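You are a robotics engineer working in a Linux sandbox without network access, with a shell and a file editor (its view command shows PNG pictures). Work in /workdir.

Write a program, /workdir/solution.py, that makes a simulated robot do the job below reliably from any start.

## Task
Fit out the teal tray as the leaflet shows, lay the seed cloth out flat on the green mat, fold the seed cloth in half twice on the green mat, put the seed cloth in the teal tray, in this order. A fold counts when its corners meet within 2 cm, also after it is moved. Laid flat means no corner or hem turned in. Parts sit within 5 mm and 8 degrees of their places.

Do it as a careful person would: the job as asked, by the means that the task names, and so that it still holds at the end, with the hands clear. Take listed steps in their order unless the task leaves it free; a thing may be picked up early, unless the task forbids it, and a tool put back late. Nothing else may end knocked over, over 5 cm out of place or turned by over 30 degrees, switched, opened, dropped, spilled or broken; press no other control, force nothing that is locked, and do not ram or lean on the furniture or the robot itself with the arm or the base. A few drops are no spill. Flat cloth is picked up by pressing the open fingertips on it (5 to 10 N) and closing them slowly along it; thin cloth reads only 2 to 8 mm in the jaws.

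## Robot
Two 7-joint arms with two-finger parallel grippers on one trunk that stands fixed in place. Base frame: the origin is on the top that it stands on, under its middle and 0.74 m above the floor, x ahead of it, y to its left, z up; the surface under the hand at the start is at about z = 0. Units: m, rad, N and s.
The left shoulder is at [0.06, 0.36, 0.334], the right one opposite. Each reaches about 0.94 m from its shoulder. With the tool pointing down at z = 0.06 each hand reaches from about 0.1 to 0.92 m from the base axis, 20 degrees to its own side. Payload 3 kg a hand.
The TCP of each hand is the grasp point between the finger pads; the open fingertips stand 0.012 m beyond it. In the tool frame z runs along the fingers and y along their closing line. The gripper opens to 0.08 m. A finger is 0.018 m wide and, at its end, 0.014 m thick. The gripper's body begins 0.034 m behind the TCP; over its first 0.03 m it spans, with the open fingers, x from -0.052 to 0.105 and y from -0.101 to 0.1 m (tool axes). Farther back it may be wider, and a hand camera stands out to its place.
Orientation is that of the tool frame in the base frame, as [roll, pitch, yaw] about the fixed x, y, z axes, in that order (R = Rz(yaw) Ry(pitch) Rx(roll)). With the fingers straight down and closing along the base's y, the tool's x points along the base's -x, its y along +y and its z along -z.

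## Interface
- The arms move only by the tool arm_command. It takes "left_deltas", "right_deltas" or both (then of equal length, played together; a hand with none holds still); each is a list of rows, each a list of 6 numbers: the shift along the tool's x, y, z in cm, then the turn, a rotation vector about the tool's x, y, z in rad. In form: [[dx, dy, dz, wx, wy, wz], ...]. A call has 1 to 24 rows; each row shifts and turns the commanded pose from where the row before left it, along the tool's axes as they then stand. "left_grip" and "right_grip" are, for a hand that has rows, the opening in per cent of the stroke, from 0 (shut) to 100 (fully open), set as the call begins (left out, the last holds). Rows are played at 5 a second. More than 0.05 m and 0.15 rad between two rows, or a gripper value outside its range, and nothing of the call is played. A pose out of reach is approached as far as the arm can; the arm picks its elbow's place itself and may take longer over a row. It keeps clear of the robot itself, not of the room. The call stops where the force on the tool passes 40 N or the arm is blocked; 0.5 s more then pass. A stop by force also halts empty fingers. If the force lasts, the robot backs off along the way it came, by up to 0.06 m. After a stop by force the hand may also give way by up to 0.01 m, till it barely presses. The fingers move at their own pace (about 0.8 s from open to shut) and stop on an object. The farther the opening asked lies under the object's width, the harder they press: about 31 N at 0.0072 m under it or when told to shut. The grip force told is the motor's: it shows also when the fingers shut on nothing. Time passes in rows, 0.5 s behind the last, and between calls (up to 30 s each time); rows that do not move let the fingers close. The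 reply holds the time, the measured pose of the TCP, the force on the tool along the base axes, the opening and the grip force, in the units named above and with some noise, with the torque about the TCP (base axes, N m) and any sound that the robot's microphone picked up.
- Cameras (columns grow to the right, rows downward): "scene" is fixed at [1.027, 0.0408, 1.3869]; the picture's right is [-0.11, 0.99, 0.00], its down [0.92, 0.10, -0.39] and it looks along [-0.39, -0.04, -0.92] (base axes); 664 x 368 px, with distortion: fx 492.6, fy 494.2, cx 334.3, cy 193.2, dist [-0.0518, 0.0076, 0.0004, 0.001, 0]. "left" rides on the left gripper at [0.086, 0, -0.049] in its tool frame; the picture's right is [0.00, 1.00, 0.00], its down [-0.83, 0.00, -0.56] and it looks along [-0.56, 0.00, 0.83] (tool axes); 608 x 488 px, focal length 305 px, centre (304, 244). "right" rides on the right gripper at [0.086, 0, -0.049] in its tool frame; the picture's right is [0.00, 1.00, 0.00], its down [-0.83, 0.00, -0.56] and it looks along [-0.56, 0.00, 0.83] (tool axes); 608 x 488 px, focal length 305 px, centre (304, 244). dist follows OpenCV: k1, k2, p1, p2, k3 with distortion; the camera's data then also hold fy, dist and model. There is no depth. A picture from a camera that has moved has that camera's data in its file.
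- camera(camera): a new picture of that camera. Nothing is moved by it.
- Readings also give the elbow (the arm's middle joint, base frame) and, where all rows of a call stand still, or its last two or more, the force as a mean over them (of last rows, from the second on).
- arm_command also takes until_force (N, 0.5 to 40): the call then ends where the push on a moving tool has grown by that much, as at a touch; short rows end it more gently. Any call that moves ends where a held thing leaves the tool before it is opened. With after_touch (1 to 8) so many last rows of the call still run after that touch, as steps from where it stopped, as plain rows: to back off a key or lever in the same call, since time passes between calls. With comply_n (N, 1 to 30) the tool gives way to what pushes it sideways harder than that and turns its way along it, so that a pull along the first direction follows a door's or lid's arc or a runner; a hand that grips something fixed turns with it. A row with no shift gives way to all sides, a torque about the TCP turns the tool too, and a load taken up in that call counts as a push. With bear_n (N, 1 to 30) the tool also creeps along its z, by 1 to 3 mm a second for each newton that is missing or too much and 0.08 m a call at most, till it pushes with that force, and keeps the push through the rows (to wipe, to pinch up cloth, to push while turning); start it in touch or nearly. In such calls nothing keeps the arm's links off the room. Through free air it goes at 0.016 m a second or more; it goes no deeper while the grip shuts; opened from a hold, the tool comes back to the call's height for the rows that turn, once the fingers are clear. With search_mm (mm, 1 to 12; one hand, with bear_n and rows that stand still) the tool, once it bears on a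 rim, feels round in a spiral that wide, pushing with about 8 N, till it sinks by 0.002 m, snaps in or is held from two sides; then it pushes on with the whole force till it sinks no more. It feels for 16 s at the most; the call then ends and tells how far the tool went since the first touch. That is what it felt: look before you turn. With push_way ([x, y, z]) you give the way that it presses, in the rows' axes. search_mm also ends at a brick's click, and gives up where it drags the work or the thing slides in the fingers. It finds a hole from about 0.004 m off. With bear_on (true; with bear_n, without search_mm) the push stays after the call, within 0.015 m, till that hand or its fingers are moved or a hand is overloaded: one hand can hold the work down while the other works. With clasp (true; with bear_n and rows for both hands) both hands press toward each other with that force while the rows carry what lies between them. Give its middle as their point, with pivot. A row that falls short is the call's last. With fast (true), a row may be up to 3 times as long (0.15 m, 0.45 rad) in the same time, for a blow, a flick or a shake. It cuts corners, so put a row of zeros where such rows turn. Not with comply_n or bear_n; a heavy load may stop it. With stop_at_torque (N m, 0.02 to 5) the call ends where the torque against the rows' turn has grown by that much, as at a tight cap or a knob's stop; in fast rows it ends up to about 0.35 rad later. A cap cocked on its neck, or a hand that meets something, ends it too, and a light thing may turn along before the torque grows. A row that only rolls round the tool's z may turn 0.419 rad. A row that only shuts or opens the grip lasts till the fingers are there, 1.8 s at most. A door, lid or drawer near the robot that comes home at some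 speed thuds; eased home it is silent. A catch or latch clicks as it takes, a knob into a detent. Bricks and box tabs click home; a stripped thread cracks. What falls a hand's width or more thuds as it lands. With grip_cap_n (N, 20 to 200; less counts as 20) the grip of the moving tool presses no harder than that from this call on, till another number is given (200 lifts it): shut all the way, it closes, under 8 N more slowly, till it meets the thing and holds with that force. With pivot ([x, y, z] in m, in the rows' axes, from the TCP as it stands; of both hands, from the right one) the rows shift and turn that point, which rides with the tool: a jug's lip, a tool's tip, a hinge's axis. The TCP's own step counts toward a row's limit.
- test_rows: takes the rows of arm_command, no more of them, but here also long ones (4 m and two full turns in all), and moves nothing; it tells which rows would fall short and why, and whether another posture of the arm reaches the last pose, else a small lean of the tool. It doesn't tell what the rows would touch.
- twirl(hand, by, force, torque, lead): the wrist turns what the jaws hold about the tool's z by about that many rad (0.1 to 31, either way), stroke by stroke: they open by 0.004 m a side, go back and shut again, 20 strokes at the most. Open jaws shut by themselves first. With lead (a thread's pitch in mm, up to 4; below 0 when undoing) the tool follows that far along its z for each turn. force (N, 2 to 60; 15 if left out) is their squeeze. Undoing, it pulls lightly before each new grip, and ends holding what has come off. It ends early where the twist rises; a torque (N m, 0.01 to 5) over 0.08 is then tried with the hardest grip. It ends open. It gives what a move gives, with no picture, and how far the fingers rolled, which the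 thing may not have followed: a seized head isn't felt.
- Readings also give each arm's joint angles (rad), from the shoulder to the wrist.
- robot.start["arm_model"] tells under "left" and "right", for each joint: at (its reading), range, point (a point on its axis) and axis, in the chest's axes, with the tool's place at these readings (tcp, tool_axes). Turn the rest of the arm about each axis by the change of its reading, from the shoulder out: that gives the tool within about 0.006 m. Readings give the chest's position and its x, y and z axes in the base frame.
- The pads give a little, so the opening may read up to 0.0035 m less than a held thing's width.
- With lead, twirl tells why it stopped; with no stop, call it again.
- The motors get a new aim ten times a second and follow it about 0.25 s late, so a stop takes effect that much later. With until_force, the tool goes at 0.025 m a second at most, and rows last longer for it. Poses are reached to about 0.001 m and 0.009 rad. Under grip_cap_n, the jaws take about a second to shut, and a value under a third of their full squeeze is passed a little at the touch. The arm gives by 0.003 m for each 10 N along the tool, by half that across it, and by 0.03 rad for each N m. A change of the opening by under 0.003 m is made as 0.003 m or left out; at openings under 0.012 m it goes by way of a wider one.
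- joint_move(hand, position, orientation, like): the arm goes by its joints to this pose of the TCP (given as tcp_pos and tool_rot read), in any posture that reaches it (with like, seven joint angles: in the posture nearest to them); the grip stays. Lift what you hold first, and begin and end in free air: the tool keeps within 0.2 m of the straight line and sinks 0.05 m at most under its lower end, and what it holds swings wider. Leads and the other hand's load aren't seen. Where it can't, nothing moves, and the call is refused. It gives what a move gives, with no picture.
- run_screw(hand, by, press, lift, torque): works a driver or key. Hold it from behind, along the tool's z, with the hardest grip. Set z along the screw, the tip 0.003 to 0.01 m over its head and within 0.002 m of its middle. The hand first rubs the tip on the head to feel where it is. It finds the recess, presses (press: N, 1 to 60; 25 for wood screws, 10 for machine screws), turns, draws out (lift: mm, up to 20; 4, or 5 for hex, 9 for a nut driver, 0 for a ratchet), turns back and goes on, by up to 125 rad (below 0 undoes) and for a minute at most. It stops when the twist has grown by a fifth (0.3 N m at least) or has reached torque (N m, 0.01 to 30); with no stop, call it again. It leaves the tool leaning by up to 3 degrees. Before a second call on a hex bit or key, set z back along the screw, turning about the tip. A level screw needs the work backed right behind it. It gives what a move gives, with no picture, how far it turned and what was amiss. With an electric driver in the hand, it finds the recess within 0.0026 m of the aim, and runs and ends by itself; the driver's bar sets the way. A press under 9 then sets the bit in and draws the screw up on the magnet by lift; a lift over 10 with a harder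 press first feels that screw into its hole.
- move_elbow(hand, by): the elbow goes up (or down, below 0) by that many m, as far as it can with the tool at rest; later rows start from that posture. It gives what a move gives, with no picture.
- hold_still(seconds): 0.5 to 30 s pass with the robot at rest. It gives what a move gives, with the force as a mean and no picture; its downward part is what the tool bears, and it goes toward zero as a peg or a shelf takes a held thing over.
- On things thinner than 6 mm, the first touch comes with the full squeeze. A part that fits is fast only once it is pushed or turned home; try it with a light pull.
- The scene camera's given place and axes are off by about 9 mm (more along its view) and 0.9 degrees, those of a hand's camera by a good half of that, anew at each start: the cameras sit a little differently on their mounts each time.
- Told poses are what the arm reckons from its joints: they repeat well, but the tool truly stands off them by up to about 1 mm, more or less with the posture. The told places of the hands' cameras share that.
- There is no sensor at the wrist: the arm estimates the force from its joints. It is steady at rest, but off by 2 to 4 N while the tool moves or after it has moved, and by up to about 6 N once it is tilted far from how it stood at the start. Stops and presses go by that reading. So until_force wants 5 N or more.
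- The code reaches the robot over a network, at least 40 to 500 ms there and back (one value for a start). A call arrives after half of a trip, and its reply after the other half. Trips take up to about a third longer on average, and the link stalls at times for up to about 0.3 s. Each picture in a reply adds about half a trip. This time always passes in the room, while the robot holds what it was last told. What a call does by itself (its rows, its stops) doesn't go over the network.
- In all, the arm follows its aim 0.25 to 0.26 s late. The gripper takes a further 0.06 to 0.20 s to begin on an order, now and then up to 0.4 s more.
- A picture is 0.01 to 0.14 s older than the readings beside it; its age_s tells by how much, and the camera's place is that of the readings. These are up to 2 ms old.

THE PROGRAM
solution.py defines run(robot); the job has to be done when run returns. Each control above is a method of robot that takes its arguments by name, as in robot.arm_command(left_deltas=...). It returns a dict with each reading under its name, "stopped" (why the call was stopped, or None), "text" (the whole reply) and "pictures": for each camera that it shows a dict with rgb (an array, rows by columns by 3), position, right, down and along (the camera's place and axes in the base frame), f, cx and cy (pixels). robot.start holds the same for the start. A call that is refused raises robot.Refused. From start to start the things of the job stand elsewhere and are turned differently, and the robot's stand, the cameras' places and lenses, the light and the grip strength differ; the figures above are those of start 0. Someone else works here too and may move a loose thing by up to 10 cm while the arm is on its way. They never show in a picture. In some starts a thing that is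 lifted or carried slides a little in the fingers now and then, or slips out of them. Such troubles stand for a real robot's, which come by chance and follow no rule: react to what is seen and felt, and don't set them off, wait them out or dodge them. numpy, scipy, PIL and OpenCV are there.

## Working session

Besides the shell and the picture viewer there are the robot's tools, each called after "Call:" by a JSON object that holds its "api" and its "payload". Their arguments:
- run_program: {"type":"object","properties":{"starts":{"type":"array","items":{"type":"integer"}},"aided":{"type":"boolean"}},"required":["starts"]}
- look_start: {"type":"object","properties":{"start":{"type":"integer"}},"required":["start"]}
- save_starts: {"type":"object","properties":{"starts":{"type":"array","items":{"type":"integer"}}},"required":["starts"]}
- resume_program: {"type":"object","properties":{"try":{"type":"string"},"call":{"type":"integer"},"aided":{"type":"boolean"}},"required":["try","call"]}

Start 0 reads:
time: 0.0
left_tcp_pos: [0.5264, 0.2074, 0.2583]
left_tool_rot: [-3.141, 0.0, -3.141]
left_force: [0.0, 0.0, 0.0]
left_torque: [0.0, 0.0, 0.0]
left_gripper_width: 0.0799
left_grasp_force: 0.1
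left_joint angles: [0.23, -0.075, 0.086, 2.361, 0.009, 0.853, 0.309]
left_elbow: [0.1149, 0.3401, 0.6551]
right_tcp_pos: [0.4888, -0.1835, 0.3083]
right_tool_rot: [3.14, 0.0, 3.141]
right_force: [0.0, 0.0, 0.0]
right_torque: [0.0, 0.0, 0.0]
right_gripper_width: 0.0799
right_grasp_force: 0.2
right_joint angles: [-0.009, -0.241, 0.386, 2.382, 0.11, 0.986, 0.307]
right_elbow: [0.0591, -0.3291, 0.659]
chest position: [-0.0001, 0.0, 0.3341]
chest axes: [[1.0, 0.0, 0.0], [0.0, 1.0, 0.0], [0.0, 0.0, 1.0]]
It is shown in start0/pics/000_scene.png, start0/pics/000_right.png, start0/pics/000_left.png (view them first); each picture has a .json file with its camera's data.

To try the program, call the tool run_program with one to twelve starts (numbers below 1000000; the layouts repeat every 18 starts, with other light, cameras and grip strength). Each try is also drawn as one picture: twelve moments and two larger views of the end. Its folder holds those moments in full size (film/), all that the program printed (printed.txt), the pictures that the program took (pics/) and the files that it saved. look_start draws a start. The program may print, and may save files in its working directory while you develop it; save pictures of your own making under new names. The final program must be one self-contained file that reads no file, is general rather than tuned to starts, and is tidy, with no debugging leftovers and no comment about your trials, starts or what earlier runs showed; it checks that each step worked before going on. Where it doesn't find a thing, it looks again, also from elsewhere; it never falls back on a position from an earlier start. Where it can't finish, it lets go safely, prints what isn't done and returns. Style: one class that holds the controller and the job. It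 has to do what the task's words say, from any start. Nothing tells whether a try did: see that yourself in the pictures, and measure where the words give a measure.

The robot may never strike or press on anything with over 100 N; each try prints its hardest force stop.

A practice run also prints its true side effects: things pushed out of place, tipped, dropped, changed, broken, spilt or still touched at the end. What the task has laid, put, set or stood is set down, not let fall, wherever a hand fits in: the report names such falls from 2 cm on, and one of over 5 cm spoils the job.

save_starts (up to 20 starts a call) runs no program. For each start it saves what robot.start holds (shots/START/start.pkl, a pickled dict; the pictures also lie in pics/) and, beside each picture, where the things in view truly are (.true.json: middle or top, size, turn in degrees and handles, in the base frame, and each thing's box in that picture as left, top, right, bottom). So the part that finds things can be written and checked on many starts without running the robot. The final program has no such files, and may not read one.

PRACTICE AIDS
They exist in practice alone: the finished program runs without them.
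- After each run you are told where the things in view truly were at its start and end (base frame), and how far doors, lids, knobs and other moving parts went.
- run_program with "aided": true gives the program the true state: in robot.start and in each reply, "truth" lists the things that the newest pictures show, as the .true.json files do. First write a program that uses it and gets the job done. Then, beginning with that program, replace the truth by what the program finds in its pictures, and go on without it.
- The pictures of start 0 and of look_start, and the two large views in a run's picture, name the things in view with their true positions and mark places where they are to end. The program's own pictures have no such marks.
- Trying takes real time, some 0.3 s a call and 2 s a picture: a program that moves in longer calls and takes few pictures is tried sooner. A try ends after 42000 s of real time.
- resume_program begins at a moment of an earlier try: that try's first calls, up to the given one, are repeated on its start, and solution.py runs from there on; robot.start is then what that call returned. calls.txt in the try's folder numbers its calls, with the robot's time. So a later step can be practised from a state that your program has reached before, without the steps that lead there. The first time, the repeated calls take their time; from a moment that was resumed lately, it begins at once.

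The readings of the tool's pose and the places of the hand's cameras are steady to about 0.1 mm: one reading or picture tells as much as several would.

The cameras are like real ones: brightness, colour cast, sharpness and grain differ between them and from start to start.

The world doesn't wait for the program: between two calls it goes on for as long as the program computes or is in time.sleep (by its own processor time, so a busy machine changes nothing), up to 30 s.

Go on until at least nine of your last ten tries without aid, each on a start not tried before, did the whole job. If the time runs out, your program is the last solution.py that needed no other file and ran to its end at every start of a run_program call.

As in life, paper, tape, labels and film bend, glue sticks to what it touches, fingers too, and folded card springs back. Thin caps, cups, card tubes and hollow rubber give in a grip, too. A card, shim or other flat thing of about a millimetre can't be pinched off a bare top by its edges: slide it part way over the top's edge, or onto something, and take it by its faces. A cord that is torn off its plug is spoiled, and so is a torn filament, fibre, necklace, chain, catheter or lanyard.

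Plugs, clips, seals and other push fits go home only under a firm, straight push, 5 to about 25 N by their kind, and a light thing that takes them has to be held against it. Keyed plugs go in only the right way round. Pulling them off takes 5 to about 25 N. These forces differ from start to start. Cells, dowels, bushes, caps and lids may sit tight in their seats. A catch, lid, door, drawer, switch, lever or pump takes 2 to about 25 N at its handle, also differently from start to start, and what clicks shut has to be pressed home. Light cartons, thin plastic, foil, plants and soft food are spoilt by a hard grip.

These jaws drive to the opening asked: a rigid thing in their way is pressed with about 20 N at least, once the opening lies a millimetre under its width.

```bash
cd /workdir; ls -laR . | head -50; cat start0/pics/*.json; nproc; free -g; python3 -c "import cv2, scipy, numpy; print(cv2.__version__, scipy.__version__, numpy.__version__)"
```

```text
.:
total 16
drwxr-xr-x  4 agent agent 4096 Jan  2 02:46 .
drwxr-xr-x 22 root  root  4096 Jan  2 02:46 ..
drwxr-xr-x  2 agent agent 4096 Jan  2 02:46 pics
drwxr-xr-x  3 agent agent 4096 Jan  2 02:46 start0

./pics:
total 8
drwxr-xr-x 2 agent agent 4096 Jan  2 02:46 .
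drwxr-xr-x 4 agent agent 4096 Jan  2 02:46 ..

./start0:
total 12
drwxr-xr-x 3 agent agent 4096 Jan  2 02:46 .
drwxr-xr-x 4 agent agent 4096 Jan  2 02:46 ..
drwxr-xr-x 2 agent agent 4096 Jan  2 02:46 pics

./start0/pics:
total 1212
drwxr-xr-x 2 agent agent   4096 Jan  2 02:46 .
drwxr-xr-x 3 agent agent   4096 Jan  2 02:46 ..
-rw-r--r-- 1 agent agent    197 Jan  1  1970 000_left.json
-rw-r--r-- 1 agent agent 428125 Jan  1  1970 000_left.png
-rw-r--r-- 1 agent agent    197 Jan  1  1970 000_right.json
-rw-r--r-- 1 agent agent 424380 Jan  1  1970 000_right.png
-rw-r--r-- 1 agent agent    274 Jan  1  1970 000_scene.json
-rw-r--r-- 1 agent agent 363575 Jan  1  1970 000_scene.png
{"position": [0.4398, 0.2072, 0.3065], "right": [-0.0003, 1.0, -0.0009], "down": [0.8269, 0.0008, 0.5624], "along": [0.5624, -0.0006, -0.8269], "f": 304.9, "cx": 304.0, "cy": 244.0, "age_s": 0.049}{"position": [0.4046, -0.1833, 0.3578], "right": [-0.0001, 1.0, 0.0004], "down": [0.8276, -0.0001, 0.5614], "along": [0.5614, 0.0005, -0.8276], "f": 304.9, "cx": 304.0, "cy": 244.0, "age_s": 0.048}{"position": [1.027, 0.0408, 1.3869], "right": [-0.1101, 0.9939, 0.0], "down": [0.9158, 0.1014, -0.3887], "along": [-0.3864, -0.0428, -0.9214], "f": 492.6, "cx": 334.3, "cy": 193.2, "fy": 494.2, "dist": [-0.0518, 0.0076, 0.0004, 0.001, 0], "model": "radial", "age_s": 0.101}2
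               total        used        free      shared  buff/cache   available
Mem:               3           0           3           0           0           3
Swap:              0           0           0
4.12.0 1.16.1 2.3.5
```

View /workdir/start0/pics/000_scene.png

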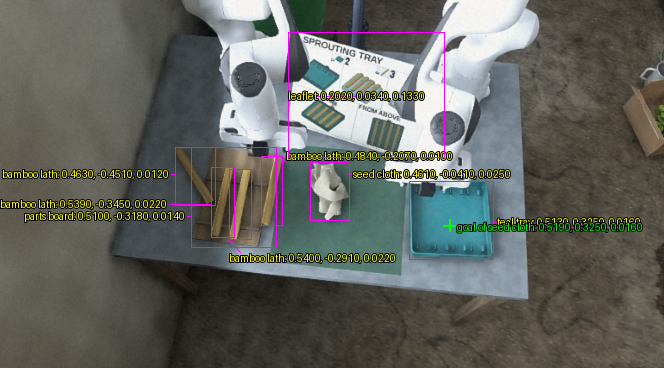

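View /workdir/start0/pics/000_right.png

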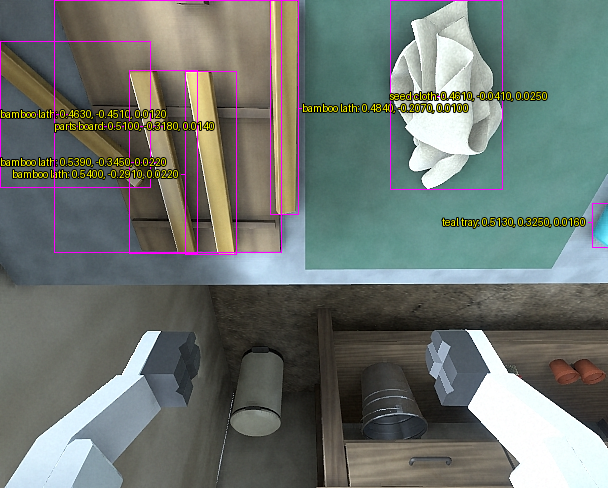

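View /workdir/start0/pics/000_left.png

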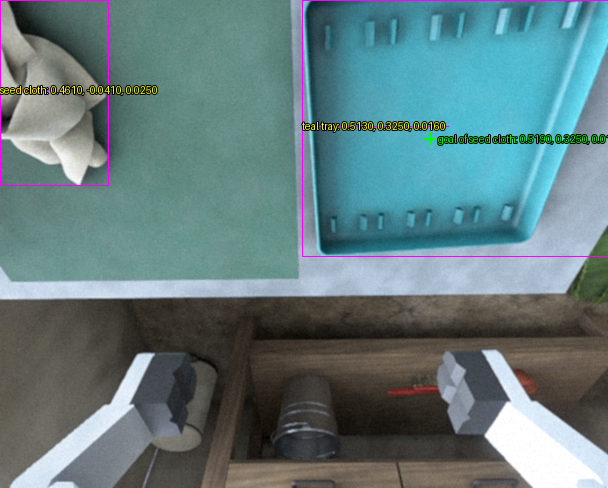

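Call:
{"api": "save_starts", "payload": {"starts": [0,1,2,3,4,5,6,7,8,9,10,11,12,13,14,15,16,17]}}

```text
shots/0: start.pkl, pics/000_scene.true.json, pics/000_right.true.json, pics/000_left.true.json
shots/1: start.pkl, pics/000_scene.true.json, pics/000_right.true.json, pics/000_left.true.json
shots/2: start.pkl, pics/000_scene.true.json, pics/000_right.true.json, pics/000_left.true.json
shots/3: start.pkl, pics/000_scene.true.json, pics/000_right.true.json, pics/000_left.true.json
shots/4: start.pkl, pics/000_scene.true.json, pics/000_right.true.json, pics/000_left.true.json
shots/5: start.pkl, pics/000_scene.true.json, pics/000_right.true.json, pics/000_left.true.json
shots/6: start.pkl, pics/000_scene.true.json, pics/000_right.true.json, pics/000_left.true.json
shots/7: start.pkl, pics/000_scene.true.json, pics/000_right.true.json, pics/000_left.true.json
shots/8: start.pkl, pics/000_scene.true.json, pics/000_right.true.json, pics/000_left.true.json
shots/9: start.pkl, pics/000_scene.true.json, pics/000_right.true.json, pics/000_left.true.json
shots/10: start.pkl, pics/000_scene.true.json, pics/000_right.true.json, pics/000_left.true.json
shots/11: start.pkl, pics/000_scene.true.json, pics/000_right.true.json, pics/000_left.true.json
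shots/12: start.pkl, pics/000_scene.true.json, pics/000_right.true.json, pics/000_left.true.json
shots/13: start.pkl, pics/000_scene.true.json, pics/000_right.true.json, pics/000_left.true.json
shots/14: start.pkl, pics/000_scene.true.json, pics/000_right.true.json, pics/000_left.true.json
shots/15: start.pkl, pics/000_scene.true.json, pics/000_right.true.json, pics/000_left.true.json
shots/16: start.pkl, pics/000_scene.true.json, pics/000_right.true.json, pics/000_left.true.json
shots/17: start.pkl, pics/000_scene.true.json, pics/000_right.true.json, pics/000_left.true.json
```

Call:
{"api": "look_start", "payload": {"start": 1}}

```text
time: 0.0
left_tcp_pos: [0.5063, 0.2052, 0.3475]
left_tool_rot: [-3.138, -0.002, -3.138]
left_force: [0.0, 0.0, 0.0]
left_torque: [0.0, 0.0, 0.0]
left_gripper_width: 0.0802
left_grasp_force: 0.0
left_joint angles: [0.206, -0.237, 0.12, 2.292, 0.037, 1.087, 0.309]
left_elbow: [0.0628, 0.3491, 0.6601]
right_tcp_pos: [0.6567, -0.1821, 0.3073]
right_tool_rot: [3.141, 0.0, -3.141]
right_force: [0.0, 0.0, 0.0]
right_torque: [0.0, 0.0, 0.0]
right_gripper_width: 0.0802
right_grasp_force: 0.0
right_joint angles: [0.225, 0.244, 0.07, 1.812, -0.019, 1.084, 0.302]
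right_elbow: [0.2109, -0.3187, 0.6212]
chest position: [0.0, -0.0001, 0.334]
chest axes: [[1.0, 0.0, 0.0], [0.0, 1.0, 0.0], [0.0, 0.0, 1.0]]
pictures: runs/002_start1/pics/000_scene.png, runs/002_start1/pics/000_right.png, runs/002_start1/pics/000_left.png
```

```bash
cd /workdir; ls shots/0 shots/0/pics; cat shots/0/pics/000_scene.true.json; echo; python3 -c "
import pickle
s=pickle.load(open('shots/0/start.pkl','rb'))
for k,v in s.items():
    if k=='pictures':
        for c,p in v.items(): print(c,{a:(b.shape if a=='rgb' else b) for a,b in p.items()})
    else: print(k,repr(v))
"; pip list 2>/dev/null; which gcc g++ cc
```

```text
shots/0:
pics
start.pkl

shots/0/pics:
000_left.json
000_left.png
000_left.true.json
000_right.json
000_right.png
000_right.true.json
000_scene.json
000_scene.png
000_scene.true.json
{"time_s": 0.0, "things": [{"name": "teal tray", "centre": [0.513, 0.325, 0.016], "size": [0.23, 0.244, 0.032], "yaw": 94.0, "tilt": 0, "foot_top_z": [0.0, 0.032], "box": [409, 181, 493, 259]}, {"name": "bamboo lath", "centre": [0.463, -0.451, 0.012], "size": [0.024, 0.218, 0.012], "yaw": 130.0, "tilt": 4, "foot_top_z": [0.0, 0.023], "box": [175, 147, 215, 205]}, {"name": "bamboo lath", "centre": [0.539, -0.345, 0.022], "size": [0.024, 0.218, 0.012], "yaw": 89.0, "tilt": 0, "foot_top_z": [0.016, 0.028], "box": [211, 167, 234, 237]}, {"name": "bamboo lath", "centre": [0.54, -0.291, 0.022], "size": [0.024, 0.218, 0.012], "yaw": 89.0, "tilt": 0, "foot_top_z": [0.016, 0.028], "box": [229, 169, 251, 239]}, {"name": "bamboo lath", "centre": [0.484, -0.207, 0.01], "size": [0.024, 0.218, 0.012], "yaw": -92.0, "tilt": 25, "foot_top_z": [0.0, 0.021], "box": [261, 156, 282, 225]}, {"name": "seed cloth", "centre": [0.461, -0.041, 0.025], "corners": [[0.479, 0.026, 0.003],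 [0.372, -0.034, 0.001], [0.392, -0.09, 0.037], [0.562, -0.03, 0.008]], "top_z": 0.076, "own_corners": [[0.562, -0.03, 0.008], [0.491, -0.025, 0.001], [0.372, -0.034, 0.001], [0.482, -0.079, 0.03]], "lies_open": 0.14, "box": [310, 162, 349, 220]}, {"name": "green mat", "top": [0.51, 0.005, 0.0], "size": [0.38, 0.38], "yaw": 90.0}, {"name": "teal tray", "top": [0.519, 0.325, 0.016], "size": [0.224, 0.224], "yaw": 94.0}, {"name": "parts board", "centre": [0.51, -0.318, 0.014], "size": [0.2, 0.3, 0.028], "yaw": 89.0, "tilt": 0, "foot_top_z": [0.0, 0.028], "box": [191, 147, 276, 247]}, {"name": "leaflet", "centre": [0.202, 0.034, 0.133], "size": [0.42, 0.193, 0.265], "yaw": 77.0, "tilt": 0, "foot_top_z": [0.0, 0.265], "box": [288, 32, 444, 157]}]}
stopped None
text 'time: 0.0\nleft_tcp_pos: [0.5264, 0.2074, 0.2583]\nleft_tool_rot: [-3.141, 0.0, -3.141]\nleft_force: [0.0, 0.0, 0.0]\nleft_torque: [0.0, 0.0, 0.0]\nleft_gripper_width: 0.0799\nleft_grasp_force: 0.1\nleft_joint angles: [0.23, -0.075, 0.086, 2.361, 0.009, 0.853, 0.309]\nleft_elbow: [0.1149, 0.3401, 0.6551]\nright_tcp_pos: [0.4888, -0.1835, 0.3083]\nright_tool_rot: [3.14, 0.0, 3.141]\nright_force: [0.0, 0.0, 0.0]\nright_torque: [0.0, 0.0, 0.0]\nright_gripper_width: 0.0799\nright_grasp_force: 0.2\nright_joint angles: [-0.009, -0.241, 0.386, 2.382, 0.11, 0.986, 0.307]\nright_elbow: [0.0591, -0.3291, 0.659]\nchest position: [-0.0001, 0.0, 0.3341]\nchest axes: [[1.0, 0.0, 0.0], [0.0, 1.0, 0.0], [0.0, 0.0, 1.0]]'
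time 0.0
left_tcp_pos [0.5264, 0.2074, 0.2583]
left_tool_rot [-3.141, 0.0, -3.141]
left_force [0.0, 0.0, 0.0]
left_torque [0.0, 0.0, 0.0]
left_gripper_width 0.0799
left_grasp_force 0.1
left_joint angles [0.23, -0.075, 0.086, 2.361, 0.009, 0.853, 0.309]
left_elbow [0.1149, 0.3401, 0.6551]
right_tcp_pos [0.4888, -0.1835, 0.3083]
right_tool_rot [3.14, 0.0, 3.141]
right_force [0.0, 0.0, 0.0]
right_torque [0.0, 0.0, 0.0]
right_gripper_width 0.0799
right_grasp_force 0.2
right_joint angles [-0.009, -0.241, 0.386, 2.382, 0.11, 0.986, 0.307]
right_elbow [0.0591, -0.3291, 0.659]
chest position [-0.0001, 0.0, 0.3341]
chest axes [[1.0, 0.0, 0.0], [0.0, 1.0, 0.0], [0.0, 0.0, 1.0]]
scene {'position': array([1.027 , 0.0408, 1.3869]), 'right': array([-0.1101,  0.9939,  0.    ]), 'down': array([ 0.9158,  0.1014, -0.3887]), 'along': array([-0.3864, -0.0428, -0.9214]), 'f': 492.6, 'cx': 334.3, 'cy': 193.2, 'fy': 494.2, 'dist': array([-0.0518,  0.0076,  0.0004,  0.001 ,  0.    ]), 'model': 'radial', 'age_s': 0.101, 'rgb': (368, 664, 3)}
right {'position': array([ 0.4046, -0.1833,  0.3578]), 'right': array([-1.e-04,  1.e+00,  4.e-04]), 'down': array([ 8.276e-01, -1.000e-04,  5.614e-01]), 'along': array([ 5.614e-01,  5.000e-04, -8.276e-01]), 'f': 304.9, 'cx': 304.0, 'cy': 244.0, 'age_s': 0.048, 'rgb': (488, 608, 3)}
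left {'position': array([0.4398, 0.2072, 0.3065]), 'right': array([-3.e-04,  1.e+00, -9.e-04]), 'down': array([8.269e-01, 8.000e-04, 5.624e-01]), 'along': array([ 5.624e-01, -6.000e-04, -8.269e-01]), 'f': 304.9, 'cx': 304.0, 'cy': 244.0, 'age_s': 0.049, 'rgb': (488, 608, 3)}
arm_model {'left': {'at': [0.23108, -0.07487, 0.08482, 2.36178, 0.00855, 0.85399, 0.30962], 'range': [[-2.86234, 2.86234], [-1.72788, 1.72788], [-2.86234, 2.86234], [0.10472, 3.03687], [-2.86234, 2.86234], [-0.57596, 3.12414], [-3.64774, 2.07694]], 'point': [[0.06, 0.36, 0.0], [0.06, 0.36, 0.0], [0.037, 0.3654, 0.3151], [0.1152, 0.3398, 0.3213], [0.4423, 0.2342, 0.1314], [0.4423, 0.2342, 0.1314], [0.5262, 0.2074, 0.0244]], 'axis': [[0.0, 0.0, -1.0], [0.229, 0.9734, 0.0], [0.0728, -0.0171, -0.9972], [0.3105, 0.9506, 0.0063], [-0.7182, 0.2302, 0.6567], [0.3052, 0.9523, -0.0001], [-0.0003, 0.0002, 1.0]], 'slides': [False, False, False, False, False, False, False], 'tcp': [0.5262, 0.2073, -0.0756], 'tool_axes': [[-1.0, 0.0005, -0.0003], [0.0005, 1.0, -0.0002], [0.0003, -0.0002, -1.0]]}, 'right': {'at': [-0.00942, -0.24068, 0.38607, 2.3822, 0.10908, 0.98594, 0.30683], 'range': [[-2.86234, 2.86234], [-1.72788, 1.72788], [-2.86234, 2.86234], [0.10472, 3.03687], [-2.86234, 2.86234], [-0.57596, 3.12414], [-3.64774, 2.07694]], 'point': [[0.06, -0.36, 0.0], [0.06, -0.36, 0.0], [-0.0153, -0.3593, 0.3069], [0.0592, -0.3289, 0.3251], [0.4049, -0.2101, 0.1814], [0.4049, -0.2101, 0.1814], [0.4887, -0.1835, 0.0744]], 'axis': [[0.0, 0.0, 1.0], [0.0094, 1.0, 0.0], [-0.2383, 0.0022, 0.9712], [-0.357, 0.9298, -0.0897], [0.7947, 0.2518, -0.5523], [-0.3014, 0.9535, 0.0011], [-0.0006, 0.0009, -1.0]], 'slides': [False, False, False, False, False, False, False], 'tcp': [0.4887, -0.1834, -0.0256], 'tool_axes': [[-1.0, 0.0007,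 0.0006], [0.0007, 1.0, 0.0009], [-0.0006, 0.0009, -1.0]]}}which: no gcc in (/usr/local/sbin:/usr/local/bin:/usr/sbin:/usr/bin:/sbin:/bin)
which: no g++ in (/usr/local/sbin:/usr/local/bin:/usr/sbin:/usr/bin:/sbin:/bin)
which: no cc in (/usr/local/sbin:/usr/local/bin:/usr/sbin:/usr/bin:/sbin:/bin)
```

```bash
cd /workdir; mkdir -p v; python3 -c "
import cv2,numpy as np
for k in range(3):
    ims=[cv2.imread(f'shots/{i}/pics/000_scene.png') for i in range(6*k,6*k+6)]
    print([i.shape for i in ims])
    ims=[cv2.resize(i,None,fx=1.4,fy=1.4,interpolation=cv2.INTER_CUBIC) for i in ims]
    cv2.imwrite(f'v/m{k}.png',np.vstack([np.hstack(ims[2*r:2*r+2]) for r in range(3)]))
"
```

```text
[(368, 664, 3), (368, 664, 3), (368, 664, 3), (368, 664, 3), (368, 664, 3), (368, 664, 3)]
[(368, 664, 3), (368, 664, 3), (368, 664, 3), (368, 664, 3), (368, 664, 3), (368, 664, 3)]
[(368, 664, 3), (368, 664, 3), (368, 664, 3), (368, 664, 3), (368, 664, 3), (368, 664, 3)]
```

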